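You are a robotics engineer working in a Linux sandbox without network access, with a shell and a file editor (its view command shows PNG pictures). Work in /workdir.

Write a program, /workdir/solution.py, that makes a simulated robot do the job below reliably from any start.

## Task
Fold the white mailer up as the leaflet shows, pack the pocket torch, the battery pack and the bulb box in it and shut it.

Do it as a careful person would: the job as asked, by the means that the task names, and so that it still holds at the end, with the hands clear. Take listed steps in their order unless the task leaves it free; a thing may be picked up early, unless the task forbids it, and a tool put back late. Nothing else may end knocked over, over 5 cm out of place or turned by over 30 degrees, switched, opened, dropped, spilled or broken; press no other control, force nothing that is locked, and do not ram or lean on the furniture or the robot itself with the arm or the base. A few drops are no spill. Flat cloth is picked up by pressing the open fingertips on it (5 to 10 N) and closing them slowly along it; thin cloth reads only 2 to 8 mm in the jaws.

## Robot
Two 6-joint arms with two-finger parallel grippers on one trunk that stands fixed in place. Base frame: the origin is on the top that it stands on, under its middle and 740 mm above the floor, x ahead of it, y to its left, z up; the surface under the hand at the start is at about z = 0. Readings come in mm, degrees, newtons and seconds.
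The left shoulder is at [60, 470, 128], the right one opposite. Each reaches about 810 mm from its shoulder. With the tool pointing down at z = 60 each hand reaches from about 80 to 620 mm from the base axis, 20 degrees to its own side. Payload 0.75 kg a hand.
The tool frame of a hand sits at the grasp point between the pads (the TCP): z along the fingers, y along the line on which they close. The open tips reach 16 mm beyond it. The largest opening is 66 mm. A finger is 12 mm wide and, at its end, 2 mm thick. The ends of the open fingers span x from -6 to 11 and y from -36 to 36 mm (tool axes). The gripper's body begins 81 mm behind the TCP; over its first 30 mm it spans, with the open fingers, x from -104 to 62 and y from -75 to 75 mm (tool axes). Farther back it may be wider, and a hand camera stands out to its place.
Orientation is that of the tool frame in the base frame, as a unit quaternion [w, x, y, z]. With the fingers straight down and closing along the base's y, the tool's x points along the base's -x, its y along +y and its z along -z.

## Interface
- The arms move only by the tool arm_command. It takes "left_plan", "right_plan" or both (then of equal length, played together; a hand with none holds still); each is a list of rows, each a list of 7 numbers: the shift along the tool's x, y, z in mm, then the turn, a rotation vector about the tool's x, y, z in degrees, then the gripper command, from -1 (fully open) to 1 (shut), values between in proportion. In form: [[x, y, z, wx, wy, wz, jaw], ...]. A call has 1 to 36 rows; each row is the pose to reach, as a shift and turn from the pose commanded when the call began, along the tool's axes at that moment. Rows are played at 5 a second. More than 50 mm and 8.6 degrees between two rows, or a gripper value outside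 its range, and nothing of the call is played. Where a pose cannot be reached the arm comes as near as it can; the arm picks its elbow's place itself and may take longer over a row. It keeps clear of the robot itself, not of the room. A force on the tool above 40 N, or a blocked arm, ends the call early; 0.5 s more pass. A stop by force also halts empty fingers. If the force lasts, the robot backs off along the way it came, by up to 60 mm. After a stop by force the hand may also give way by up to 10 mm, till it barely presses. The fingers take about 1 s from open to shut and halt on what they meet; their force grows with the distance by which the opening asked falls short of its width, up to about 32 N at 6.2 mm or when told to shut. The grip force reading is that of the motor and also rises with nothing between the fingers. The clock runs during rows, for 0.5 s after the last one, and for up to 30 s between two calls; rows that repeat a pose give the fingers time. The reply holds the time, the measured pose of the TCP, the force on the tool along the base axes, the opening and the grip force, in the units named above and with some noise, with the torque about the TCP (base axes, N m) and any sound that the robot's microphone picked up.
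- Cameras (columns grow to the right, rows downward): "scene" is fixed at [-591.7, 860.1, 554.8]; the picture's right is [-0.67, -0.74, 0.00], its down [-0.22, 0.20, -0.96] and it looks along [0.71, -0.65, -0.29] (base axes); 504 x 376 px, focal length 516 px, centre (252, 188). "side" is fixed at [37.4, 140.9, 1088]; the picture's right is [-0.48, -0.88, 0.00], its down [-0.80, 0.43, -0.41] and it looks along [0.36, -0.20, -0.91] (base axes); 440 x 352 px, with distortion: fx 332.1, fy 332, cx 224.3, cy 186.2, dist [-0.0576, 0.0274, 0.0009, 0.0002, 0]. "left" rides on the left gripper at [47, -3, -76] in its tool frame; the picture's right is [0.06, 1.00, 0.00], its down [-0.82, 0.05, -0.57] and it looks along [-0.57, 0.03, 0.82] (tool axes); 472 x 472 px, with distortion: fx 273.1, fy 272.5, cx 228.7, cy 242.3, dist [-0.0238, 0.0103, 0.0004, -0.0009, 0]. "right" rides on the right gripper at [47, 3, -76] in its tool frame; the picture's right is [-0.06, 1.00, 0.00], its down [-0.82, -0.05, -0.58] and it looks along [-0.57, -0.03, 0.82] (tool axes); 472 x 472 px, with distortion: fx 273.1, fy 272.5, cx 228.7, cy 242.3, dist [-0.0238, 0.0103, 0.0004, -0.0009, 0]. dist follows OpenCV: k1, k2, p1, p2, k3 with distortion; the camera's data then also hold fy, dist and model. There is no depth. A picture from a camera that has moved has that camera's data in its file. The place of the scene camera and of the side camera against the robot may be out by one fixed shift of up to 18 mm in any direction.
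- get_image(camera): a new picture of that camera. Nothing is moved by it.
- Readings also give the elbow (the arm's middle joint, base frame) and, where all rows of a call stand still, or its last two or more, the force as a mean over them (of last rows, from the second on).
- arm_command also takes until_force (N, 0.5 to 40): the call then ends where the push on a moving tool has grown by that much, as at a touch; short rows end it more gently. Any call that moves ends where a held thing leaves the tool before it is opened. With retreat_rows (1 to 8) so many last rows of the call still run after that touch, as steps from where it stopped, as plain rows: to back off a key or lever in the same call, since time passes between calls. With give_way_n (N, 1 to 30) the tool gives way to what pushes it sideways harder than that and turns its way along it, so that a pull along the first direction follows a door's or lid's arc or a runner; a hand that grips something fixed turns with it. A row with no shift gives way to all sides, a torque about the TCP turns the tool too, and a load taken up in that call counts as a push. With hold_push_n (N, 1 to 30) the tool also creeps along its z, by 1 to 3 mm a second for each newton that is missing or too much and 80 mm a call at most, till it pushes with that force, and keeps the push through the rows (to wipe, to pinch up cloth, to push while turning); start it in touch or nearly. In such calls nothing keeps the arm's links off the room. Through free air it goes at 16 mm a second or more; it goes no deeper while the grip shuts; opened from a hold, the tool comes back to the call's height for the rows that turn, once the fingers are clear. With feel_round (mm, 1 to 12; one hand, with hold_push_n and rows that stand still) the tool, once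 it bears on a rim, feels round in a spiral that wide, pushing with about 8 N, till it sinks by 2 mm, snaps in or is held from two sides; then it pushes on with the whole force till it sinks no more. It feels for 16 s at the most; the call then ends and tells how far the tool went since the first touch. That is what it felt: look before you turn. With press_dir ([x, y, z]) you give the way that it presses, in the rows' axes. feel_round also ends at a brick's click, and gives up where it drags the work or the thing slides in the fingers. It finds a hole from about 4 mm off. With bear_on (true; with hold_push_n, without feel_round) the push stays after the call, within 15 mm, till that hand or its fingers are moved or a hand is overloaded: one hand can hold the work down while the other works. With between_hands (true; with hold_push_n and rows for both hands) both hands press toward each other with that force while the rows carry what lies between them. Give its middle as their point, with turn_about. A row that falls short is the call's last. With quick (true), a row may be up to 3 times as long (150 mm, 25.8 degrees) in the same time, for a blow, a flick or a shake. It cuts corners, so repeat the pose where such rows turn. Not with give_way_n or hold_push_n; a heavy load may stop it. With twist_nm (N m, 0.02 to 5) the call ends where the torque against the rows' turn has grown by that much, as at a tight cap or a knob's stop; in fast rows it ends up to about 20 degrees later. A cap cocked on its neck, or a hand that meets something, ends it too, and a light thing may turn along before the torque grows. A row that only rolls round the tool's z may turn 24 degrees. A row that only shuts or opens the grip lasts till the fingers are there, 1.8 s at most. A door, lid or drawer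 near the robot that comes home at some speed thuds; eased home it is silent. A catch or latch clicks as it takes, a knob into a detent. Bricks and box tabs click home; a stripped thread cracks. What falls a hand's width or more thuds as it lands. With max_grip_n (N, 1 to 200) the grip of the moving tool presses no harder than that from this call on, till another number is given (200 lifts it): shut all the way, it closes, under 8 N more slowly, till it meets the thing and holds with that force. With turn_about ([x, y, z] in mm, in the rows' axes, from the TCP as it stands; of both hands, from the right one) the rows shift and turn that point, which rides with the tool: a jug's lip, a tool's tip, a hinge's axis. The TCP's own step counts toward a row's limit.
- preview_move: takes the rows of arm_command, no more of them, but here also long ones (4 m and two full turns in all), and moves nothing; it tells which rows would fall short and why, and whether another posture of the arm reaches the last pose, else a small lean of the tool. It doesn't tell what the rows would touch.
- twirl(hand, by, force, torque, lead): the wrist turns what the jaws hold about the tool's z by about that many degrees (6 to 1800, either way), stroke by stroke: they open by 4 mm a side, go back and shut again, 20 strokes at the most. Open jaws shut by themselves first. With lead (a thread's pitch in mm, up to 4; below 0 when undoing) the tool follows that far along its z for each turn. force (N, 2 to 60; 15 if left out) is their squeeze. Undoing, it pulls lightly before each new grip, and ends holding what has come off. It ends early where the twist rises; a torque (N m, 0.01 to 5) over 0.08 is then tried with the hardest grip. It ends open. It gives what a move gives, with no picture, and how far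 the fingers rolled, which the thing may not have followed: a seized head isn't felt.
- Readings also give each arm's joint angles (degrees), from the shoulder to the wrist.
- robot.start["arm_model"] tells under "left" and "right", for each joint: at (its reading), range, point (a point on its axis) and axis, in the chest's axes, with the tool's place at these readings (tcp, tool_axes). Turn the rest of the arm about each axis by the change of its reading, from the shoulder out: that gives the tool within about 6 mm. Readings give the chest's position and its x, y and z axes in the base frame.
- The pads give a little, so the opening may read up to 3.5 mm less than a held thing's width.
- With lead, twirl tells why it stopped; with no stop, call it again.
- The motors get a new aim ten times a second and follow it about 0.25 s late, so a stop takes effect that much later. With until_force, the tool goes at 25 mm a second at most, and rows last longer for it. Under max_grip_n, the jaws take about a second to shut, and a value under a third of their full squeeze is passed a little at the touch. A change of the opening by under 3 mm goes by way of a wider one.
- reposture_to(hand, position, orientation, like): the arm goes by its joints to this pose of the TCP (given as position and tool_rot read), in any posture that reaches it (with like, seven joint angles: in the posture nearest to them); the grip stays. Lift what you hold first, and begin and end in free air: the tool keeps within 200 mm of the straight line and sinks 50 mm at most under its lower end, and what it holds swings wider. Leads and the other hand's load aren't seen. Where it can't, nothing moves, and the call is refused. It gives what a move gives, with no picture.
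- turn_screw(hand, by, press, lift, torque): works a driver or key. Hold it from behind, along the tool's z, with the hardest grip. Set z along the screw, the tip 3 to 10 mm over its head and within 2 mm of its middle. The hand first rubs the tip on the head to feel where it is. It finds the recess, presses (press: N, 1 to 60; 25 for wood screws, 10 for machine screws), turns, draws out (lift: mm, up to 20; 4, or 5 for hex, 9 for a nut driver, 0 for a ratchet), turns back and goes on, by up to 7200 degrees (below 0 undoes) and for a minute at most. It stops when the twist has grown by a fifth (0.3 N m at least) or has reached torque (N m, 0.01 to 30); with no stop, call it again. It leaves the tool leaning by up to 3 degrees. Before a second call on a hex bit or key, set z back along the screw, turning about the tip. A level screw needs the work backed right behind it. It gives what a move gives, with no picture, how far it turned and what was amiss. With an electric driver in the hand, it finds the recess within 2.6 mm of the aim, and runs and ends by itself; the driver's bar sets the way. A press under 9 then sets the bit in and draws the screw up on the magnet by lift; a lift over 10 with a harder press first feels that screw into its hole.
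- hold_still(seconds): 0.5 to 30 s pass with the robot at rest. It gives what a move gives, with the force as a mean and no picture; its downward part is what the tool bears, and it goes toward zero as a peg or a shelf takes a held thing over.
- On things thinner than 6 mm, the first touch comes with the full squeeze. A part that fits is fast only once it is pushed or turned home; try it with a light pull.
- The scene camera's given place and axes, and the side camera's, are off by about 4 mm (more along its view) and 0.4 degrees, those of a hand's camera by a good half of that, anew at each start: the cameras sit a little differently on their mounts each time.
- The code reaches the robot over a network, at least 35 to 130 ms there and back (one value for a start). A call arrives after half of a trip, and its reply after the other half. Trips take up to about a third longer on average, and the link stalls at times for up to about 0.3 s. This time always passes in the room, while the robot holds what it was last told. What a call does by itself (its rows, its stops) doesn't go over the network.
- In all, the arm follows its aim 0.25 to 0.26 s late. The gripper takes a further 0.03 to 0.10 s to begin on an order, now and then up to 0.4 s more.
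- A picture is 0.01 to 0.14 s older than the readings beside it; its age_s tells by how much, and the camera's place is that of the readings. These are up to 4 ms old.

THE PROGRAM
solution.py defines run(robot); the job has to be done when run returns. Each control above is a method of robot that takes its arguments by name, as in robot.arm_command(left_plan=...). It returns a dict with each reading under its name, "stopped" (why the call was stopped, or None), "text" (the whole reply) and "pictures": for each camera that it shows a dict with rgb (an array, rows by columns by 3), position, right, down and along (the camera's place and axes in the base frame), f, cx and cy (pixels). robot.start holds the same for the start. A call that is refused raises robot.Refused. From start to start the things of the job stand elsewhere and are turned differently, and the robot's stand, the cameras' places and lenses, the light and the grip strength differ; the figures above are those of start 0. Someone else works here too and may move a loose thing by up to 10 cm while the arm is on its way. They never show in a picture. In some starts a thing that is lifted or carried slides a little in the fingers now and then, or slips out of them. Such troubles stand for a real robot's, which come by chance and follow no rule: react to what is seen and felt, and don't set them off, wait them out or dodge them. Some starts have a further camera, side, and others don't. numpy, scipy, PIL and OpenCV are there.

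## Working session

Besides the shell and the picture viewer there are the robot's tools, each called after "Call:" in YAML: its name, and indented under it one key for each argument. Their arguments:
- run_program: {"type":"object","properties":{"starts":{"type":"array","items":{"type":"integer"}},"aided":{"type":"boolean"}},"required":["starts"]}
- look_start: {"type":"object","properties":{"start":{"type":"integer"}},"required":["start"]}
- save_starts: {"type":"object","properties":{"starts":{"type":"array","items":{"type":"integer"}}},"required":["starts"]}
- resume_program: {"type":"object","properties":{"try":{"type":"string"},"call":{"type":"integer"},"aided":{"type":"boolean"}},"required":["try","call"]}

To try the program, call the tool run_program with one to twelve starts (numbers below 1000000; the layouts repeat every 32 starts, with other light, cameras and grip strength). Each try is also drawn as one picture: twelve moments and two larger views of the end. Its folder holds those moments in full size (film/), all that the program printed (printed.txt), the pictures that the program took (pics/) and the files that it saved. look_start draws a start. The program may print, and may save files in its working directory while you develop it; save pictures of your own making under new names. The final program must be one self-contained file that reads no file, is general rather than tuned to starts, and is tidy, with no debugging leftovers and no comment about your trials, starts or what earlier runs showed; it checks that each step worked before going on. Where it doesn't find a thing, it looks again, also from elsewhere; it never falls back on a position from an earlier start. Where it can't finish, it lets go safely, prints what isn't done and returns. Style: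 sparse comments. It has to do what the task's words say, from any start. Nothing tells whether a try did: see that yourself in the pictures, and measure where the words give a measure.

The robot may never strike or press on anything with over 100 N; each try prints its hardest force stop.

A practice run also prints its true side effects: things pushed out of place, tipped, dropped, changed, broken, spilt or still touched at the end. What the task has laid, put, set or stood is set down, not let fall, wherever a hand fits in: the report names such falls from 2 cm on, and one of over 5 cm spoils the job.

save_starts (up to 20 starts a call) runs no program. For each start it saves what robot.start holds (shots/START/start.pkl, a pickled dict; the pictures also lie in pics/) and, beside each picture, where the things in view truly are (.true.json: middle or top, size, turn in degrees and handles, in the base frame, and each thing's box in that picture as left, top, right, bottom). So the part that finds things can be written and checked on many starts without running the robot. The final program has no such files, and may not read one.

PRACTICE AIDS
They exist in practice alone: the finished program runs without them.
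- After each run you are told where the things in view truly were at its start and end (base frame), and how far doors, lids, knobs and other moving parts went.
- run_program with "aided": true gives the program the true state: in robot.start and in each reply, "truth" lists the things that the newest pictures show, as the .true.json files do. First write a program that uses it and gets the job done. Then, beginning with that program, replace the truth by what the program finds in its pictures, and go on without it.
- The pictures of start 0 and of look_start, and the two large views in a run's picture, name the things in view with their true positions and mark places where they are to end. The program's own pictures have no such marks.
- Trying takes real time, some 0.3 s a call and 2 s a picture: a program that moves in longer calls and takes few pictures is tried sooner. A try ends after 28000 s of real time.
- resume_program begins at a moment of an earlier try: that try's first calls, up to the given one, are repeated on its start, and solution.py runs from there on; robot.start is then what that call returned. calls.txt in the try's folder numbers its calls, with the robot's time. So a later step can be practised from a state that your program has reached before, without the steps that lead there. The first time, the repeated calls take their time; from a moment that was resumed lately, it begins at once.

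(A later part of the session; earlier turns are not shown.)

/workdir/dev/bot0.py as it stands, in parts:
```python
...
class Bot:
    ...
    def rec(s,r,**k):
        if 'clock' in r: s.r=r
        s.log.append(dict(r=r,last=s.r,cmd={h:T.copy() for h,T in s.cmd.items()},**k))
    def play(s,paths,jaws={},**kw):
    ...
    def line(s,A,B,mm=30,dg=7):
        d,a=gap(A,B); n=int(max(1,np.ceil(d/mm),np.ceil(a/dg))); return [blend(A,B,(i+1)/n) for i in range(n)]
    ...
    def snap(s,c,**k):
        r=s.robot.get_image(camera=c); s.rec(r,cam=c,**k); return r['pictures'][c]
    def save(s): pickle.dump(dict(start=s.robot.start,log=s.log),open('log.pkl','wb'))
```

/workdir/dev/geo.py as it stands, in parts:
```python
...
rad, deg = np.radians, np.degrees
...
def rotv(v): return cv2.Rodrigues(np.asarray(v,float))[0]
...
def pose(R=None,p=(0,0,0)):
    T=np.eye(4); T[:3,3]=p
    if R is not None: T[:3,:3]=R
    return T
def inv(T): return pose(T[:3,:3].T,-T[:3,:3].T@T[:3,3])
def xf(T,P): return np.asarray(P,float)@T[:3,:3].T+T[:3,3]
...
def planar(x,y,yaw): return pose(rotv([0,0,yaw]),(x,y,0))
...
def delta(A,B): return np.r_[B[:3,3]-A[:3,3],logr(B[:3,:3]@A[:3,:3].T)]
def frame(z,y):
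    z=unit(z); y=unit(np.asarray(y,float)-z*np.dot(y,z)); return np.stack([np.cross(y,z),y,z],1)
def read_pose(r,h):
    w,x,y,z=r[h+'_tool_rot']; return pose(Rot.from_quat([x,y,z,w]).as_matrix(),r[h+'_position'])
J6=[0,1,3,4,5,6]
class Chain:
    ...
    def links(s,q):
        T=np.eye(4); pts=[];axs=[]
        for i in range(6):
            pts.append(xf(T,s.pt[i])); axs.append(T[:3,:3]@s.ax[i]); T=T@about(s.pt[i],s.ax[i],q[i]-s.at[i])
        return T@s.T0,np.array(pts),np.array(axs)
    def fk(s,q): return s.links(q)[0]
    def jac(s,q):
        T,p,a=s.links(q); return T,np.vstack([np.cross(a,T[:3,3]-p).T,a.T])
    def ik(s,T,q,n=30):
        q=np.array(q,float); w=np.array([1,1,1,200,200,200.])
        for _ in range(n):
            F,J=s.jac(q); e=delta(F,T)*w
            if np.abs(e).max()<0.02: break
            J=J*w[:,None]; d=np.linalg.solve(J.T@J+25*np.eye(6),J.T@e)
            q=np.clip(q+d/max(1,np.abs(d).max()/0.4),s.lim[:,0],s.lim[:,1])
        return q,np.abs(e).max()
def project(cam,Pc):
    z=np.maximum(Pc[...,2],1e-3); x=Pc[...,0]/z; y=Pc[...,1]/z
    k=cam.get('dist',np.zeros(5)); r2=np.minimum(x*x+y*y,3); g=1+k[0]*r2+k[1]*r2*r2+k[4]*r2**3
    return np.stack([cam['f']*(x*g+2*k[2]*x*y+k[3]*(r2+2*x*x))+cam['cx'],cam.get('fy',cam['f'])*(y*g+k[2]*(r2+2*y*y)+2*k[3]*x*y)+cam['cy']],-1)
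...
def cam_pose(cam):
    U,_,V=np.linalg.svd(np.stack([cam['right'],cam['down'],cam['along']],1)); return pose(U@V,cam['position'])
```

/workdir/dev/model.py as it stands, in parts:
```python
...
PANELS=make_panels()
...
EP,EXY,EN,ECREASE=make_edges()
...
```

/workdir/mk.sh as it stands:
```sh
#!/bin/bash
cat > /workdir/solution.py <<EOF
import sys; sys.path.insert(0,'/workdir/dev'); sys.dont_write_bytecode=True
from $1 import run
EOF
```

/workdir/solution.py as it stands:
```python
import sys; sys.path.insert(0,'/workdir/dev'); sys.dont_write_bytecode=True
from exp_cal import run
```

```bash
cd /workdir/dev; cat > t4.py <<'E'
import pickle
from model import *
from scipy.optimize import least_squares
np.set_printoptions(suppress=True,precision=2,linewidth=200)
D=pickle.load(open('cal.pkl','rb'))
def grav(ch,q):
    T,p,a=ch.links(q)
    coms=[(1,(p[1]+p[2])/2+0.2*(p[2]-p[1]),.8),(2,(p[2]+p[3])/2,.32),(3,(p[3]+p[4])/2,.41),(4,(p[4]+p[5])/2,.12),(5,xf(T,[-10,0,-95]),.7)]
    return np.array([sum(np.cross(c-p[i],[0,0,-9.81e-3*m])@a[i] for k,c,m in coms if k>=i) for i in range(6)])
for s in [22,7,23]:
  L=pickle.load(open(f'../runs/005_start{s}/log.pkl','rb'))
  for h in ('right','left'):
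    ch=Chain(L['start'],h); rows=[]; qp=ch.at
    for ss,hh,e,M,C,info in D:
        if ss!=s or hh!=h: continue
        Tr=read_pose(e['last'],h); q,_=ch.ik(Tr,rad(np.array(e['last'][h+'_joint angles']))[J6]); dq=q-qp; qp=q
        if info['frac']<.6 or info['n']<90: continue
        rows.append((q,inv(Tr)@cam_pose(e['r']['pictures'][h]),M,C,info['A'],grav(ch,q),np.sign(dq)))
    if s==23 and h=='right': rows=[r for r in rows if np.allclose(r[2],rows[0][2])]
    if s==23 and h=='left': pass
    X=rows[0][1]
    for name,use in (('off',0),('off+comp',1),('off+comp+play',2),('all',3)):
        def pred(x,row):
            q,X,M,C,A,g,sg=row
            dq=rad(x[:6]+(use>0)*x[15:21]*g+(use>1)*x[21:27]*np.tanh(g/.02)+(use>2)*x[27:33]*sg)
            return inv(M@planar(x[12],x[13],rad(x[14])))@ch.fk(q+dq)@X@pose(rotv(rad(x[9:12])),x[6:9])
        def res(x,raw=False):
            o=[]
            for row in rows:
                P=pred(x,row); d=delta(row[3],P)
                if raw: o.append(np.r_[delta(row[3]@inv(row[1]),P@inv(row[1]))[:3],deg(d[3:])]); continue
                Cov=np.linalg.inv(row[4])*4+np.diag([.3**2]*3+[rad(.1)**2]*3)
                o.append(np.linalg.solve(np.linalg.cholesky(Cov),d))
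            if raw: return np.array(o)
            return np.r_[np.concatenate(o),x/np.r_[[3]*6,[2]*3,[.3]*3,.5,.5,.4,[2]*6,[1]*12]]
        f=least_squares(res,np.zeros(33),loss='soft_l1'); x=f.x
        print(s,h,len(rows),name.ljust(14),'cost %.0f'%f.cost,res(x,True).std(0),'off',x[:6],'cam',x[6:12],*([x[15:21]] if use>0 else []),*([x[21:27]] if use>1 else []),*([x[27:33]] if use>2 else []))
E
python3 t4.py
```

```text
22 right 18 off            cost 54 [0.79 1.22 1.   0.26 0.17 0.15] off [ 1.81 -0.4  -0.41 -2.01 -1.52  2.79] cam [-1.54  0.37 -1.06  0.31 -0.08 -0.01]
22 right 18 off+comp       cost 49 [0.74 1.2  0.84 0.25 0.2  0.16] off [ 1.83 -0.91 -0.67 -2.03 -1.59  2.75] cam [-1.6   0.31 -0.87  0.27 -0.06  0.01] [ 0.    0.07  0.12  0.37  0.21 -0.24]
22 right 18 off+comp+play  cost 49 [0.73 1.2  0.84 0.25 0.2  0.15] off [ 1.82 -0.84 -0.58 -2.03 -1.59  2.74] cam [-1.59  0.31 -0.86  0.26 -0.06  0.  ] [0.   0.07 0.12 0.23 0.33 0.18] [-0.   -0.09 -0.06  0.04 -0.03 -0.03]
22 right 18 all            cost 46 [0.71 1.17 0.81 0.26 0.18 0.16] off [ 1.81 -0.83 -0.83 -2.02 -1.57  2.74] cam [-1.43  0.19 -0.84  0.3  -0.07  0.  ] [0.   0.07 0.19 0.16 0.25 0.19] [-0.   -0.09 -0.09  0.03 -0.02 -0.03] [ 0.02 -0.   -0.   -0.   -0.08 -0.02]
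22 left 18 off            cost 37 [0.43 0.94 0.89 0.14 0.15 0.15] off [-0.56 -0.59  0.5   1.57 -0.19  3.57] cam [-0.74  1.17  2.23  0.03 -0.09 -0.07]
22 left 18 off+comp       cost 36 [0.4  0.92 0.86 0.16 0.16 0.15] off [-0.56 -0.51  0.16  1.58 -0.16  3.55] cam [-0.73  1.21  2.22  0.04 -0.08 -0.07] [ 0.   -0.01  0.1   0.15 -0.17  0.34]
22 left 18 off+comp+play  cost 34 [0.37 0.85 0.88 0.17 0.16 0.15] off [-0.57 -0.45  0.27  1.6  -0.19  3.53] cam [-0.7   1.25  2.31  0.   -0.08 -0.06] [ 0.   -0.01  0.05 -0.3  -0.18  0.03] [ 0.   -0.05  0.03  0.11  0.1   0.03]
22 left 18 all            cost 32 [0.4  0.83 0.76 0.18 0.17 0.14] off [-0.58 -0.32  0.52  1.58 -0.21  3.55] cam [-0.79  1.28  2.12 -0.01 -0.11 -0.08] [ 0.   -0.03 -0.03 -0.35 -0.04 -0.  ] [ 0.   -0.04  0.06  0.1   0.09  0.02] [-0.    0.01 -0.04 -0.02 -0.03  0.01]
7 right 16 off            cost 30 [0.58 1.41 0.71 0.42 0.27 0.19] off [-0.09  0.08 -0.12 -0.66  0.79  1.43] cam [1.27 1.01 0.72 0.01 0.13 0.08]
7 right 16 off+comp       cost 29 [0.56 1.34 0.69 0.42 0.28 0.19] off [-0.12 -0.16 -0.11 -0.67  0.76  1.42] cam [1.26 0.96 0.78 0.   0.14 0.08] [-0.    0.02  0.04  0.18  0.04  0.31]
7 right 16 off+comp+play  cost 28 [0.58 1.29 0.69 0.43 0.28 0.18] off [-0.13 -0.14 -0.09 -0.66  0.77  1.4 ] cam [1.28 0.89 0.77 0.   0.14 0.08] [ 0.    0.02  0.03 -0.21  0.04  0.14] [-0.   -0.01 -0.01  0.08 -0.    0.02]
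7 right 16 all            cost 26 [0.58 1.36 0.59 0.44 0.28 0.18] off [-0.08  0.15 -0.42 -0.67  0.8   1.38] cam [1.22 0.95 0.9  0.04 0.17 0.1 ] [-0.   -0.02  0.09 -0.42 -0.18  0.08] [-0.    0.02 -0.05  0.08  0.03  0.01] [-0.03  0.05  0.01 -0.05 -0.01 -0.01]
7 left 18 off            cost 39 [0.36 1.07 0.59 0.15 0.1  0.17] off [-0.66 -0.28 -0.    1.9   0.4   1.66] cam [ 3.56 -0.16  3.35  0.09 -0.21 -0.23]
7 left 18 off+comp       cost 38 [0.37 1.06 0.57 0.14 0.1  0.17] off [-0.66 -0.27  0.23  1.9   0.41  1.65] cam [ 3.57 -0.03  3.07  0.08 -0.22 -0.23] [-0.    0.01 -0.08 -0.11  0.02  0.27]
7 left 18 off+comp+play  cost 38 [0.37 1.05 0.57 0.15 0.11 0.17] off [-0.66 -0.24  0.24  1.91  0.42  1.65] cam [ 3.58 -0.01  3.08  0.08 -0.22 -0.23] [-0.    0.01 -0.09 -0.03  0.13 -0.27] [ 0.   -0.03  0.03 -0.02 -0.04  0.03]
7 left 18 all            cost 37 [0.34 1.03 0.55 0.15 0.11 0.17] off [-0.66 -0.25  0.38  1.92  0.39  1.64] cam [ 3.58 -0.01  3.09  0.07 -0.22 -0.23] [-0.    0.01 -0.13 -0.02  0.28 -0.21] [ 0.   -0.03  0.04 -0.02 -0.04  0.02] [-0.01  0.    0.02 -0.03  0.05  0.01]
23 right 9 off            cost 12 [0.58 1.37 0.72 0.34 0.24 0.3 ] off [-0.23  0.36 -0.7   0.55  0.9  -3.08] cam [-0.86  3.26 -0.74 -0.   -0.02 -0.02]
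23 right 9 off+comp       cost 11 [0.6  1.36 0.71 0.33 0.24 0.3 ] off [-0.23  0.14 -0.46  0.54  0.85 -3.03] cam [-0.85  3.36 -0.59 -0.   -0.03 -0.03] [ 0.    0.03 -0.04  0.1   0.26 -0.05]
23 right 9 off+comp+play  cost 11 [0.59 1.35 0.71 0.33 0.24 0.3 ] off [-0.23  0.13 -0.42  0.55  0.86 -3.03] cam [-0.86  3.33 -0.6  -0.   -0.03 -0.03] [-0.    0.03 -0.04  0.06  0.27 -0.19] [-0.    0.01 -0.05  0.01 -0.02  0.02]
23 right 9 all            cost 10 [0.59 1.29 0.65 0.32 0.24 0.28] off [-0.22  0.13 -0.18  0.53  0.83 -3.03] cam [-0.87  3.23 -0.31 -0.03 -0.02 -0.02] [-0.    0.02 -0.11  0.15  0.46 -0.09] [-0.    0.01 -0.02  0.03 -0.01  0.07] [-0.02  0.03 -0.01  0.   -0.01 -0.07]
23 left 18 off            cost 40 [0.37 0.69 0.82 0.12 0.13 0.14] off [-0.44 -0.37 -0.13  2.5  -0.76  0.07] cam [-0.2  -2.88 -0.22 -0.24 -0.04 -0.02]
23 left 18 off+comp       cost 35 [0.41 0.6  0.71 0.15 0.13 0.13] off [-0.49 -0.92  1.46  2.54 -0.77  0.01] cam [-0.08 -3.18 -0.17 -0.28 -0.05 -0.03] [ 0.    0.05 -0.38  0.4   0.34  0.23]
23 left 18 off+comp+play  cost 35 [0.4  0.6  0.71 0.15 0.13 0.13] off [-0.49 -0.81  1.3   2.53 -0.76  0.01] cam [-0.09 -3.16 -0.23 -0.28 -0.05 -0.03] [-0.    0.05 -0.38  0.23  0.26  0.37] [ 0.   -0.09  0.13  0.03  0.03 -0.  ]
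23 left 18 all            cost 34 [0.38 0.58 0.7  0.14 0.13 0.13] off [-0.47 -0.74  1.34  2.52 -0.77  0.05] cam [-0.15 -3.17 -0.34 -0.27 -0.05 -0.03] [ 0.    0.05 -0.41  0.19  0.28  0.43] [ 0.   -0.08  0.14  0.02  0.04 -0.01] [-0.02  0.01  0.   -0.01 -0.01  0.  ]
```

```bash
cd /workdir/dev; cat > t5.py <<'E'
import pickle
from model import *
np.set_printoptions(suppress=True,precision=2,linewidth=200)
for s in [22,23]:
  L=pickle.load(open(f'../runs/005_start{s}/log.pkl','rb')); h='left'
  ch=Chain(L['start'],h); qp=ch.at; X=[];Y=[]
  for e in L['log']:
    r=e['r']
    if 'cam' in e: continue
    qr,_=ch.ik(read_pose(r,h),rad(np.array(r[h+'_joint angles']))[J6]); qc,_=ch.ik(e['cmd'][h],qr)
    if np.abs(qc-qp).max()<1e-2: continue
    T,J=ch.jac(qr); tau=J.T@np.r_[np.array(r[h+'_mean force'])*1e-3,r[h+'_torque']]
    if s==22: print(np.round(deg(qc-qp)).astype(int),deg(qc-qr),tau)
    qp=qc; X.append(deg(qc-qr));Y.append(tau)
  X=np.array(X);Y=np.array(Y)
  for i in range(6):
    p=np.polyfit(Y[:,i],X[:,i],1); print(i,p,np.std(X[:,i]-np.polyval(p,Y[:,i])).round(2),np.std(X[:,i]).round(2))
D=pickle.load(open('cal.pkl','rb'))
import collections
acc=collections.defaultdict(list); names=list(PANELS); pid=EP[~ECREASE]
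for s,h,e,M,C,info in D:
    if info['n']<100: continue
    cam=e['r']['pictures'][h]; i=info['idx']; P=info['P'][i];N=info['N'][i]
    g=((project(cam,xf(inv(C),P+N))-project(cam,xf(inv(C),P)))*info['n2'][i]).sum(1)
    for k,p,n,r,gg in zip(pid[i],P,N,info['r'],g):
        if abs(r)<3 and gg>1.0: acc[(names[k].strip('+-'),round(n[0]*np.sign(p[0]),1),round(n[1],1))].append((-r/gg,abs(p[0]),p[1]))
for k,v in sorted(acc.items()): print(k,len(v),np.median(v,0))
E
python3 t5.py
```

```text
Traceback (most recent call last):
  File "/workdir/dev/t5.py", line 12, in <module>
    T,J=ch.jac(qr); tau=J.T@np.r_[np.array(r[h+'_mean force'])*1e-3,r[h+'_torque']]
                                           ~^^^^^^^^^^^^^^^^^
KeyError: 'left_mean force'
```

```bash
cd /workdir/dev; sed -i "s/r\[h+'_mean force'\]/r.get(h+'_mean force',r[h+'_ft_force'])/" t5.py; python3 t5.py
```

```text
[55 10 -5  1 -5 55] [ 0.01 -0.   -0.84  1.04  0.17  0.06] [-0.25  0.36  2.04 -0.19  1.23 -0.03]
[  8  23 -10  24 -38   0] [ 0.16 -0.41 -0.44  1.61 -0.27 -0.78] [ 0.53  0.28  1.93 -0.11  1.28  0.02]
[  4 -17  27 -21 -26 -24] [ 0.19 -1.59  0.15  2.66 -0.31 -2.3 ] [-0.31  0.62 -1.3   0.1  -0.75  0.14]
[ 10  -1  -8   1  19 -13] [ 0.04 -1.5  -1.1   1.54  0.12 -0.79] [-0.19  1.61  1.39  0.01  0.37  0.08]
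[ -8   9 -17  17  38  13] [-0.59 -0.34 -0.75  1.39  0.08 -0.3 ] [ 0.61  0.55  2.04 -0.18  1.29 -0.08]
[ -6  -7  12   7 -17 -45] [-0.56 -1.33 -0.02  1.58  0.12 -0.59] [-0.11  0.1  -1.66  0.27 -1.25  0.05]
[ 12   5   3 -64 -27 -20] [ 0.33 -0.39 -0.07  0.85 -0.4  -0.26] [-0.39 -1.12 -0.8  -0.12  0.01  0.07]
[  -9   -8   23   81  -10 -101] [-0.25 -1.18  0.22  2.33  0.13 -1.45] [ 0.17  0.43 -1.18  0.18 -0.59  0.01]
[  7  21 -40 -70  43 104] [ 0.24 -0.27 -1.12  1.05  0.31 -0.15] [-0.65  0.14  1.75  0.05  1.28 -0.08]
[-12   2 -17  50  20  15] [-0.49 -0.87 -0.4   1.32  0.1   0.04] [ 0.4   0.28  0.57 -0.05  0.43 -0.08]
[ 10   4  22 -13 -67  46] [ 0.42 -0.56  0.2   1.47 -0.5  -0.29] [-0.42 -1.11 -0.77 -0.03 -0.23 -0.01]
[  1 -21  12  -6  24 -86] [ 0.19 -1.62 -0.17  1.26  0.04 -0.71] [-0.42  0.24 -1.86  0.03 -1.36  0.11]
[ -6   1   9  34 -10 103] [-0.33 -1.6   0.    1.62  0.15 -0.14] [-0.07  0.37 -1.59  0.07 -0.9  -0.14]
[ -1  12 -37 -47  50 -21] [ 0.26 -0.58 -0.33  0.7  -0.34 -0.36] [-0.57  0.7   2.33  0.01  1.66  0.07]
[ 11 -11  46 -57 -57 133] [ 0.45 -0.34 -0.21  1.79 -0.23 -0.84] [-0.28 -1.11 -0.94 -0.17  0.07  0.04]
[ -14   -7  -15   69   14 -116] [-0.44 -1.01 -0.91  1.01  0.11 -0.32] [0.27 1.03 1.09 0.05 0.35 0.03]
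[  6  24 -26  10  13 -34] [ 0.17 -0.47 -0.8   1.59  0.05 -0.87] [ 0.25  0.61  2.25 -0.11  1.51  0.04]
[ 11   3 -18 -31   4   3] [-0.   -0.57 -1.12  0.87  0.07 -0.26] [-0.65  0.89  2.59  0.11  2.05  0.06]
[  2  -4  12  13   8 -95] [ 0.21 -1.14 -0.31  1.22  0.12 -0.58] [-0.02 -0.71 -1.47  0.06 -1.02  0.07]
0 [-0.52 -0.06] 0.27 0.33
1 [-0.22 -0.78] 0.49 0.51
2 [-0.22 -0.35] 0.26 0.45
3 [0.98 1.42] 0.46 0.48
4 [ 0.   -0.03] 0.23 0.23
5 [-4.53 -0.48] 0.44 0.54
0 [-0.21  0.03] 0.19 0.21
1 [ 0.8  -1.06] 0.54 0.68
2 [-0.14 -0.52] 0.26 0.4
3 [0.04 1.05] 0.33 0.33
4 [-0.03 -0.06] 0.24 0.25
5 [-4.9  -0.16] 0.27 0.46
('back', np.float64(-0.0), np.float64(1.0)) 75 [ -0.06  78.74 115.5 ]
('back', np.float64(1.0), np.float64(-0.0)) 111 [ 0.53 84.8  54.6 ]
('base', np.float64(-1.0), np.float64(-0.0)) 799 [ 0.7 84.6 17.6]
('base', np.float64(-0.0), np.float64(-1.0)) 276 [  0.5  82.  -15.6]
('base', np.float64(0.0), np.float64(1.0)) 254 [ 0.72 82.   15.6 ]
('base', np.float64(1.0), np.float64(-0.0)) 834 [ 0.04 79.4  17.6 ]
('bear', np.float64(0.0), np.float64(-1.0)) 727 [  1.25 107.4   57.4 ]
('bear', np.float64(0.1), np.float64(1.0)) 195 [  0.49  95.05 111.88]
('bear', np.float64(0.5), np.float64(0.9)) 146 [ -0.3 121.2 104.4]
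('bear', np.float64(0.7), np.float64(-0.8)) 62 [  0.42 131.5   58.7 ]
('bear', np.float64(1.0), np.float64(-0.0)) 332 [  0.05 133.    78.9 ]
('fear', np.float64(-0.0), np.float64(1.0)) 471 [  1.38 107.4  -57.4 ]
('fear', np.float64(0.1), np.float64(-1.0)) 166 [   0.33   95.05 -111.88]
('fear', np.float64(0.5), np.float64(-0.9)) 137 [  -0.52  123.17 -103.3 ]
('fear', np.float64(0.7), np.float64(0.8)) 39 [  0.67 131.5  -58.7 ]
('fear', np.float64(1.0), np.float64(-0.0)) 217 [  0.1 133.  -78.9]
('front', np.float64(-1.0), np.float64(-0.3)) 34 [   0.03   10.26 -112.25]
('front', np.float64(-0.7), np.float64(-0.7)) 45 [   0.      7.51 -107.49]
('front', np.float64(-0.3), np.float64(-1.0)) 51 [  -0.03    2.75 -104.74]
('front', np.float64(-0.0), np.float64(-1.0)) 508 [  -0.02   45.85 -115.  ]
('front', np.float64(1.0), np.float64(-0.0)) 61 [  0.71  84.8  -54.58]
('inner', np.float64(0.0), np.float64(-1.0)) 413 [  0.03 180.56 -48.01]
('inner', np.float64(0.0), np.float64(1.0)) 434 [  0.07 180.56  48.01]
('inner', np.float64(1.0), np.float64(-0.0)) 104 [ -0.06 219.    16.1 ]
('lid', np.float64(-0.0), np.float64(1.0)) 1 [ -0.26  74.97 217.2 ]
('lid', np.float64(1.0), np.float64(-0.0)) 89 [  0.35  77.   117.53]
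('outer', np.float64(-0.0), np.float64(-1.0)) 883 [  0.57 115.56 -52.7 ]
('outer', np.float64(0.0), np.float64(1.0)) 973 [  0.77 115.56  52.7 ]
('outer', np.float64(1.0), np.float64(-0.0)) 49 [  0.5  151.2   50.67]
('top', np.float64(-0.0), np.float64(-1.0)) 47 [  0.13 154.75 -49.  ]
('top', np.float64(0.0), np.float64(1.0)) 47 [  0.15 154.75  49.  ]
('tuck', np.float64(0.6), np.float64(0.8)) 2 [ -0.03  61.99 269.94]
('tuck', np.float64(0.8), np.float64(0.6)) 6 [  0.    67.94 263.99]
('tuck', np.float64(1.0), np.float64(-0.0)) 94 [  0.12  72.   232.42]
('tuck', np.float64(1.0), np.float64(0.2)) 18 [  0.11  71.16 256.21]
('wing', np.float64(0.1), np.float64(-1.0)) 83 [  1.33  79.25 119.8 ]
('wing', np.float64(0.3), np.float64(0.9)) 22 [  0.08 111.71 197.96]
('wing', np.float64(0.4), np.float64(-0.9)) 154 [  1.18  91.5  123.1 ]
('wing', np.float64(0.6), np.float64(-0.8)) 157 [  0.93 103.   130.  ]
('wing', np.float64(0.7), np.float64(-0.7)) 133 [  0.46 114.5  140.25]
('wing', np.float64(0.8), np.float64(-0.6)) 119 [  0.02 124.12 151.62]
('wing', np.float64(1.0), np.float64(-0.0)) 128 [ -0.28 131.   176.  ]
```

```bash
cd /workdir/dev; cat >> bot0.py <<'E'
    def sync(s,h,T):
        x,y,z,w=Rot.from_matrix(T[:3,:3]).as_quat()
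        r=s.robot.reposture_to(hand=h,position=list(map(float,T[:3,3])),orientation=[float(w),float(x),float(y),float(z)],like=s.r[h+'_joint angles'])
        s.cmd[h]=T.copy(); s.rec(r); return r
def tool(p,az,tilt,roll=0):
    """fingers lean toward azimuth az by tilt from straight down"""
    a=rad(az); out=np.array([np.cos(a),np.sin(a),0]); side=np.cross([0,0,1],out)
    return pose(frame(out*np.sin(rad(tilt))-np.array([0,0,np.cos(rad(tilt))]),side)@rotv([0,0,rad(roll)]),p)
E
cat > exp_trk.py <<'E'
from bot0 import *
def run(robot):
    b=Bot(robot); rng=np.random.default_rng(1)
    try:
        A={'left':tool([280,110,130],-60,35),'right':tool([280,-150,130],60,35)}
        for h in A: print(b.sync(h,A[h])['text'][:0], b.r['clock'], b.r[h+'_position'])
        b.rec(robot.hold_still(seconds=1))
        for i in range(40):
            big=i%4==0; P={}
            if big: A={h:tool(np.array([280,130*s,130])+rng.uniform(-1,1,3)*[70,30,50],-s*rng.uniform(30,90),rng.uniform(15,60),rng.uniform(-90,90)) for h,s in(('left',1),('right',-1))}
            else: A={h:pose(T[:3,:3],T[:3,3]+rng.normal(size=3)*[0,6,3,1.5][i%4]) for h,T in A.items()}
            b.play({h:b.line(b.cmd[h],A[h])+[A[h]] for h in A})
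            if i%8==0: b.rec(robot.hold_still(seconds=2))
        A={'left':tool([280,130,130],-90,40),'right':tool([280,-130,130],90,40)}
        b.play({h:b.line(b.cmd[h],A[h])+[A[h]] for h in A})
        for j in (-1,-.5,0,.5,1):
            b.play({h:[A[h]]*5 for h in A},{'left':j,'right':j}); b.snap('left'); b.snap('right'); print(j,b.r['left_width'],b.r['right_width'],b.r['left_gripper_force'])
        b.play({h:[A[h]]*5 for h in A},{'left':-1,'right':1})
        for roll in (0,-45,-90):
            A={'left':tool([280,60,120],-90,60),'right':tool([280,-60,80],90,15,roll)}
            b.play({h:b.line(b.cmd[h],A[h])+[A[h]] for h in A}); b.snap('left')
    finally: b.save()
E
cd ..; ./mk.sh exp_trk
```

```text
(no output)
```

Call:
run_program:
  starts: [22,7]

```text
start 22: the program ran to its end; ended at 99 s after 71 calls; force stops 0; side effects: none; picture: runs/006_start22/film.png
truly, at the start (base frame, mm): white mailer middle [209.0, -131.0, 2.0], turned -94.0 degrees; pocket torch middle [409.0, 81.0, 9.0], turned 174.0 degrees; white mailer inside top [213.0, -131.0, 3.0], turned -94.0 degrees; battery pack middle [303.0, -429.0, 8.0], turned 161.0 degrees; bulb box middle [581.0, -428.0, 8.0], turned 178.0 degrees; lens disc middle [408.0, 435.0, 9.0], turned -90.0 degrees; reflector cup middle [328.0, 435.0, 12.0], turned -90.0 degrees; driver block middle [503.0, 440.0, 13.0], turned -90.0 degrees; lens disc middle [408.0, 360.0, 9.0], turned -90.0 degrees; alloy thumb nut middle [483.0, 380.0, 9.0], turned 90.0 degrees; reflector cup middle [328.0, 360.0, 12.0], turned -90.0 degrees; lamp module middle [258.0, 435.0, 8.0], turned -90.0 degrees; lamp module middle [258.0, 360.0, 8.0], turned -90.0 degrees; lens disc middle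 [408.0, 285.0, 9.0], turned -90.0 degrees; alloy thumb nut middle [533.0, 335.0, 9.0], turned 90.0 degrees; reflector cup middle [328.0, 285.0, 12.0], turned -90.0 degrees
truly, at the end (base frame, mm): white mailer middle [209.0, -131.0, 2.0], turned -94.0 degrees; pocket torch middle [409.0, 81.0, 9.0], turned 174.0 degrees; white mailer inside top [213.0, -131.0, 3.0], turned -94.0 degrees; battery pack middle [303.0, -429.0, 8.0], turned 161.0 degrees; bulb box middle [581.0, -428.0, 8.0], turned 178.0 degrees; white mailer left inner wall middle [221.0, 58.0, 2.0], turned to 0.0 degrees (shut 90.0, open 0.0); white mailer left wall top middle [219.0, 24.0, 2.0], turned to 0.0 degrees (shut 90.0, open 0.0); white mailer left back ear middle [298.0, -29.0, 2.0], turned to 0.0 degrees (shut 90.0, open 0.0); white mailer left outer wall middle [217.0, -11.0, 2.0], turned to -0.0 degrees (shut 90.0, open 0.0); white mailer left lid wing middle [381.0, -42.0, 2.0], turned to 0.0 degrees (shut 90.0, open 0.0); white mailer back wall middle [293.0, -137.0, 2.0], turned to -0.0 degrees (shut 90.0, open 0.0); white mailer lid middle [375.0, -142.0, 2.0], turned to -0.0 degrees (shut 90.0, open 0.0); white mailer left front ear middle [133.0, -18.0, 2.0], turned to -0.0 degrees (shut 90.0, open 0.0); white mailer tuck flap middle [453.0, -147.0, 2.0], turned to -0.0 degrees (shut 90.0, open 0.0); white mailer right back ear middle [284.0, -244.0, 2.0], turned to 0.0 degrees (shut 90.0, open 0.0); white mailer right lid wing middle [368.0, -242.0, 2.0], turned to 0.0 degrees (shut 90.0, open 0.0)
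truly, parts that move: white mailer left inner wall turns from 90 (shut) to 0 (open) degrees: 0 at the start, 0 to 0 on the way, 0 at the end; white mailer left wall top turns from 90 (shut) to 0 (open) degrees: 0 at the start, 0 to 0 on the way, 0 at the end; white mailer left outer wall turns from 90 (shut) to 0 (open) degrees: -0 at the start, -0 to -0 on the way, -0 at the end; white mailer left back ear turns from 90 (shut) to 0 (open) degrees: 0 at the start, 0 to 0 on the way, 0 at the end; white mailer left lid wing turns from 90 (shut) to 0 (open) degrees: 0 at the start, 0 to 0 on the way, 0 at the end; white mailer left front ear turns from 90 (shut) to 0 (open) degrees: -0 at the start, -0 to -0 on the way, -0 at the end; white mailer back wall turns from 90 (shut) to 0 (open) degrees: -0 at the start, -0 to -0 on the way, -0 at the end; white mailer lid turns from 90 (shut) to 0 (open) degrees: -0 at the start, -0 to -0 on the way, -0 at the end
 2.0 [280.9, 111.9, 126.8]
 4.0 [280.8, -152.8, 127.4]
-1 66.2 66.2 0.1
-0.5 49.8 50.1 0.1
0 32.9 33.1 0.0
0.5 17.1 17.1 0.0
1 0.0 0.0 26.0

start 7: the program ran to its end; ended at 100 s after 71 calls; force stops 0; side effects: none; picture: runs/006_start7/film.png
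truly, at the start (base frame, mm): white mailer middle [253.0, -169.0, 2.0], turned -102.0 degrees; pocket torch middle [201.0, 99.0, 9.0], turned -114.0 degrees; white mailer inside top [257.0, -170.0, 3.0], turned -102.0 degrees; battery pack middle [318.0, -445.0, 8.0], turned 100.0 degrees; bulb box middle [538.0, -445.0, 8.0], turned -146.0 degrees; lens disc middle [408.0, 435.0, 9.0], turned -90.0 degrees; reflector cup middle [328.0, 435.0, 12.0], turned -90.0 degrees; driver block middle [503.0, 440.0, 13.0], turned -90.0 degrees; lens disc middle [408.0, 360.0, 9.0], turned -90.0 degrees; alloy thumb nut middle [483.0, 380.0, 9.0], turned 90.0 degrees; reflector cup middle [328.0, 360.0, 12.0], turned -90.0 degrees; lamp module middle [258.0, 435.0, 8.0], turned -90.0 degrees; lamp module middle [258.0, 360.0, 8.0], turned -90.0 degrees; lens disc middle [408.0, 285.0, 9.0], turned -90.0 degrees; alloy thumb nut middle [533.0, 335.0, 9.0], turned 90.0 degrees; reflector cup middle [328.0, 285.0, 12.0], turned -90.0 degrees
truly, at the end (base frame, mm): white mailer middle [253.0, -169.0, 2.0], turned -102.0 degrees; pocket torch middle [201.0, 99.0, 9.0], turned -114.0 degrees; white mailer inside top [257.0, -170.0, 3.0], turned -102.0 degrees; battery pack middle [318.0, -445.0, 8.0], turned 100.0 degrees; bulb box middle [538.0, -445.0, 8.0], turned -146.0 degrees; white mailer left inner wall middle [292.0, 16.0, 2.0], turned to 0.0 degrees (shut 90.0, open 0.0); white mailer left back ear middle [356.0, -80.0, 2.0], turned to 0.0 degrees (shut 90.0, open 0.0); white mailer left outer wall middle [278.0, -51.0, 2.0], turned to -0.0 degrees (shut 90.0, open 0.0); white mailer left wall top middle [285.0, -17.0, 2.0], turned to 0.0 degrees (shut 90.0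, open 0.0); white mailer left front ear middle [195.0, -46.0, 2.0], turned to -0.0 degrees (shut 90.0, open 0.0); white mailer back wall middle [336.0, -186.0, 2.0], turned to -0.0 degrees (shut 90.0, open 0.0); white mailer left lid wing middle [437.0, -105.0, 2.0], turned to 0.0 degrees (shut 90.0, open 0.0); white mailer lid middle [416.0, -203.0, 2.0], turned to -0.0 degrees (shut 90.0, open 0.0); white mailer front wall middle [172.0, -152.0, 2.0], turned to 0.0 degrees (shut 90.0, open 0.0); lamp module middle [258.0, 285.0, 8.0], turned -90.0 degrees; reflector cup middle [328.0, 285.0, 12.0], turned -90.0 degrees
truly, parts that move: white mailer left inner wall turns from 90 (shut) to 0 (open) degrees: 0 at the start, 0 to 0 on the way, 0 at the end; white mailer left wall top turns from 90 (shut) to 0 (open) degrees: 0 at the start, 0 to 0 on the way, 0 at the end; white mailer left outer wall turns from 90 (shut) to 0 (open) degrees: -0 at the start, -0 to -0 on the way, -0 at the end; white mailer left front ear turns from 90 (shut) to 0 (open) degrees: -0 at the start, -0 to -0 on the way, -0 at the end; white mailer left back ear turns from 90 (shut) to 0 (open) degrees: 0 at the start, 0 to 0 on the way, 0 at the end; white mailer back wall turns from 90 (shut) to 0 (open) degrees: -0 at the start, -0 to -0 on the way, -0 at the end; white mailer front wall turns from 90 (shut) to 0 (open) degrees: 0 at the start, 0 to 0 on the way, 0 at the end; white mailer right back ear turns from 90 (shut) to 0 (open) degrees: 0 at the start, 0 to 0 on the way, 0 at the end
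 1.9 [281.0, 112.6, 126.2]
 4.2 [280.4, -152.3, 127.1]
-1 66.3 65.9 0.2
-0.5 50.0 49.9 0.0
0 33.0 33.0 0.0
0.5 16.0 16.0 0.1
1 0.0 0.2 26.0
```

```bash
cd /workdir/dev; cat > t6.py <<'E'
import pickle
from model import *
np.set_printoptions(suppress=True,precision=2,linewidth=200)
for s in [22]:
  L=pickle.load(open(f'../runs/006_start{s}/log.pkl','rb')); h='left'
  ch=Chain(L['start'],h); qp=ch.at; X=[];Y=[]
  for e in L['log'][:36]:
    r=e['r']
    if 'cam' in e: continue
    T=read_pose(r,h)
    qr,_=ch.ik(T,rad(np.array(r[h+'_joint angles']))[J6]); qc,_=ch.ik(e['cmd'][h],qr)
    print(np.round(deg(qc-qp),1),deg(qc-qr),np.round(T[:3,3]-e['cmd'][h][:3,3],1),r[h+'_ft_force'])
    qp=qc
  ims=[e['r']['pictures'][e['cam']]['rgb'] for e in L['log'] if 'cam' in e]
  ims=[ims[i] for i in (1,5,9,10,11,12)]
  g=lambda a:(255*(a/255.)**.6).astype(np.uint8)
  cv2.imwrite('../pics/a.png',g(np.vstack([np.hstack(ims[i*3:i*3+3]) for i in range(2)]))[...,::-1])
E
python3 t6.py
```

```text
[ 58.2   0.3  27.8   2.4 -64.1  -3.5] [ 0.17 -0.36  0.07  0.34 -0.51 -0.46] [ 0.9  1.9 -3.2] [0.4, -0.5, 2.5]
[-0.  0.  0.  0. -0. -0.] [ 0.1  -0.38 -0.01  0.15 -0.38 -0.28] [ 0.2  1.5 -3.6] [0.3, -0.7, 1.6]
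[ 0. -0.  0.  0.  0. -0.] [ 0.11 -0.38 -0.1   0.14 -0.29 -0.27] [ 0.1  1.7 -4. ] [-0.1, -0.2, 1.6]
[-13.1   2.2   2.8  28.2  11.7 -45.2] [-0.4  -0.11  0.    0.71 -0.16 -0.64] [-2.1 -0.  -1.5] [0.0, -0.5, 1.5]
[ 0. -0.  0. -0.  0.  0.] [-0.39 -0.15 -0.03  0.74 -0.21 -0.72] [-2.3  0.3 -2. ] [-0.4, -0.1, 0.5]
[ 0.7 -0.1  0.8  0.2 -0.9  0.3] [ 0.34 -0.25  0.06  0.49 -0.34 -0.11] [ 1.4  2.4 -2. ] [1.0, 0.2, 1.9]
[ 0.4 -0.2  0.2 -0.1 -0.2  0.5] [ 0.27 -0.43 -0.08  0.52 -0.27  0.03] [ 0.6  2.8 -3.9] [2.9, 0.2, 1.7]
[ 0.9 -0.1  0.2 -0.3 -0.5  1. ] [ 0.22 -0.6  -0.03  0.34 -0.25 -0.04] [ 0.4  2.2 -4.6] [2.5, -0.5, 1.6]
[ 13.7 -18.2  17.8  45.7 -32.7  50.6] [ 14.02 -15.39  13.41  34.16 -29.59  42.08] [ 31.5  11.5 -59.2] [3.4, -2.6, -0.7]
[ 0.9  1.1 -0.8  2.3 -0.8 -1.8] [ 14.87 -14.41  12.24  35.57 -29.38  40.2 ] [ 33.   16.9 -60. ] [2.9, -2.3, 1.4]
[-0.8 -0.4  0.1 -2.1  0.7  1.7] [ 14.09 -14.81  12.29  33.67 -28.9   41.89] [ 30.2  15.1 -61.6] [1.0, 0.0, -1.8]
[-0.1  0.2 -0.5 -2.7  0.2  2.6] [ 13.81 -14.54  11.79  31.15 -28.78  44.19] [ 27.9  16.2 -62.9] [0.5, 1.4, -1.1]
[ -0.1   6.8 -18.7 -60.7  38.7  18.5] [-2.66 -8.77 -1.13 29.94  0.24 40.3 ] [ 45.9  30.1 -59.5] [-1.6, 3.4, 0.0]
[ 0.  0. -0. -0.  0.  0.] [-2.68 -8.81 -1.02 29.93  0.17 40.31] [ 46.   29.7 -59.2] [-0.2, 3.1, -0.5]
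[ 0.4 -1.3  1.  -0.3  0.3  0.7] [-2.4  -9.63 -0.31 29.66  0.16 41.27] [ 49.5  26.5 -59.2] [2.1, -5.4, -0.9]
[ 0.2  0.  -0.5 -0.2  0.4  0.4] [-2.11 -9.33 -0.8  29.24  0.24 41.97] [ 49.7  29.  -60.2] [3.2, -4.2, -0.7]
[-0.4  0.   0.2  0.3 -0.1 -0.5] [-2.46 -9.28 -0.66 29.49  0.1  41.37] [ 48.3  28.2 -59.3] [0.1, -2.4, -1.1]
[  9.   11.1   6.9 -46.3 -20.2  97.6] [12.12 -7.71 -3.19 35.07 14.35 42.29] [ 68.   20.7 -40.9] [-1.1, -1.3, 1.8]
[-0.1 -1.6  0.2  1.8  1.2 -2.1] [12.02 -8.58 -3.22 29.28 14.85 47.52] [ 66.7  20.6 -47.1] [2.5, -3.7, -3.2]
[-1.   0.6 -0.3  0.4 -0.7 -1.1] [11.04 -7.98 -3.17 28.79 14.08 47.71] [ 62.1  19.5 -43.9] [-1.8, 3.5, 2.7]
[-0.   0.1  0.1 -0.3 -0.2  0.3] [10.99 -7.88 -2.99 28.38 13.73 48.14] [ 62.2  19.4 -42.9] [-2.8, 2.8, 1.8]
[-20.2   2.3 -11.   40.2   6.2 -63.9] [ -9.89 -12.38  11.75  25.99  -1.7   36.45] [  9.7 -64.6 -22.3] [-3.0, 4.5, 0.2]
[ 0. -0.  0. -0. -0.  0.] [ -9.88 -12.39  11.8   25.82  -1.63  36.63] [  9.7 -65.1 -22. ] [-3.3, 4.2, -0.4]
[ 0.1 -0.4  0.7 -0.1 -0.3  0.1] [ -9.69 -12.86  12.63  25.44  -2.05  37.29] [ 12.3 -67.  -21.1] [-0.6, -1.2, 0.3]
[ 0.4  0.8 -0.2 -0.3 -0.6  0.5] [ -9.28 -12.36  12.33  25.98  -1.97  37.07] [ 13.9 -64.4 -19.2] [1.5, 1.1, 2.1]
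[-0.   0.2 -0.2  0.  -0.  -0.1] [ -9.32 -12.46  12.27  26.27  -2.06  36.8 ] [ 13.6 -63.9 -20.6] [-0.3, 2.0, 1.3]
[ 22.2  -9.1   6.7 -60.6   1.7  71.9] [ 8.19 -6.26 -8.25 38.24 26.05 31.5 ] [ -1. -11. -63.] [2.8, -5.0, 0.2]
[-1.   0.9 -0.2 -0.6 -1.1  0.2] [ 7.27 -5.88 -8.25 40.83 25.24 28.65] [ -6.6 -11.2 -61.5] [-2.7, 4.1, 1.8]
[-1.2  0.4 -0.1  0.  -1.  -0.7] [ 6.11 -6.4  -7.13 40.64 24.53 28.25] [-10.5 -18.  -59.1] [-3.2, 3.9, 1.0]
[-0.   0.2  0.3 -0.8 -0.3  0.9] [ 6.29 -6.49 -6.69 41.69 24.35 27.69] [ -9.4 -18.6 -57.7] [-2.9, 4.2, 0.2]
[  -2.     5.6  -17.7   32.5   22.9 -172.3] [ -7.9   -4.02 -14.73  36.6   16.56  24.65] [-11.9 -14.7 -61. ] [0.0, 1.0, 1.5]
[-0. -0.  0.  0. -0. -0.] [ -7.91  -4.01 -14.84  36.71  16.65  24.61] [-12.1 -14.5 -61.4] [0.4, -0.1, 1.6]
[ 0.   0.2 -1.6  0.4  1.4 -0.6] [ -9.05  -3.88 -16.41  36.23  16.71  24.41] [-19.5 -11.4 -69.9] [-0.5, 3.6, -0.7]
[ 0.5 -0.9  1.  -0.2  0.1  0.6] [ -8.51  -4.57 -15.66  35.98  16.89  25.16] [-15.  -13.7 -70.1] [0.9, -5.1, -1.4]
[-0.4  0.5 -0.6  0.2  0.  -0.5] [ -8.89  -4.13 -16.26  35.9   16.85  24.92] [-18.3 -11.9 -70.8] [-0.7, 1.1, -0.9]
[-22.7  -1.1  11.4  47.5 -27.1  91.1] [-13.9  -13.99  15.33  23.05  -9.37  36.82] [-36.8 -82.9 -36.3] [-3.4, 4.7, -1.1]
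```

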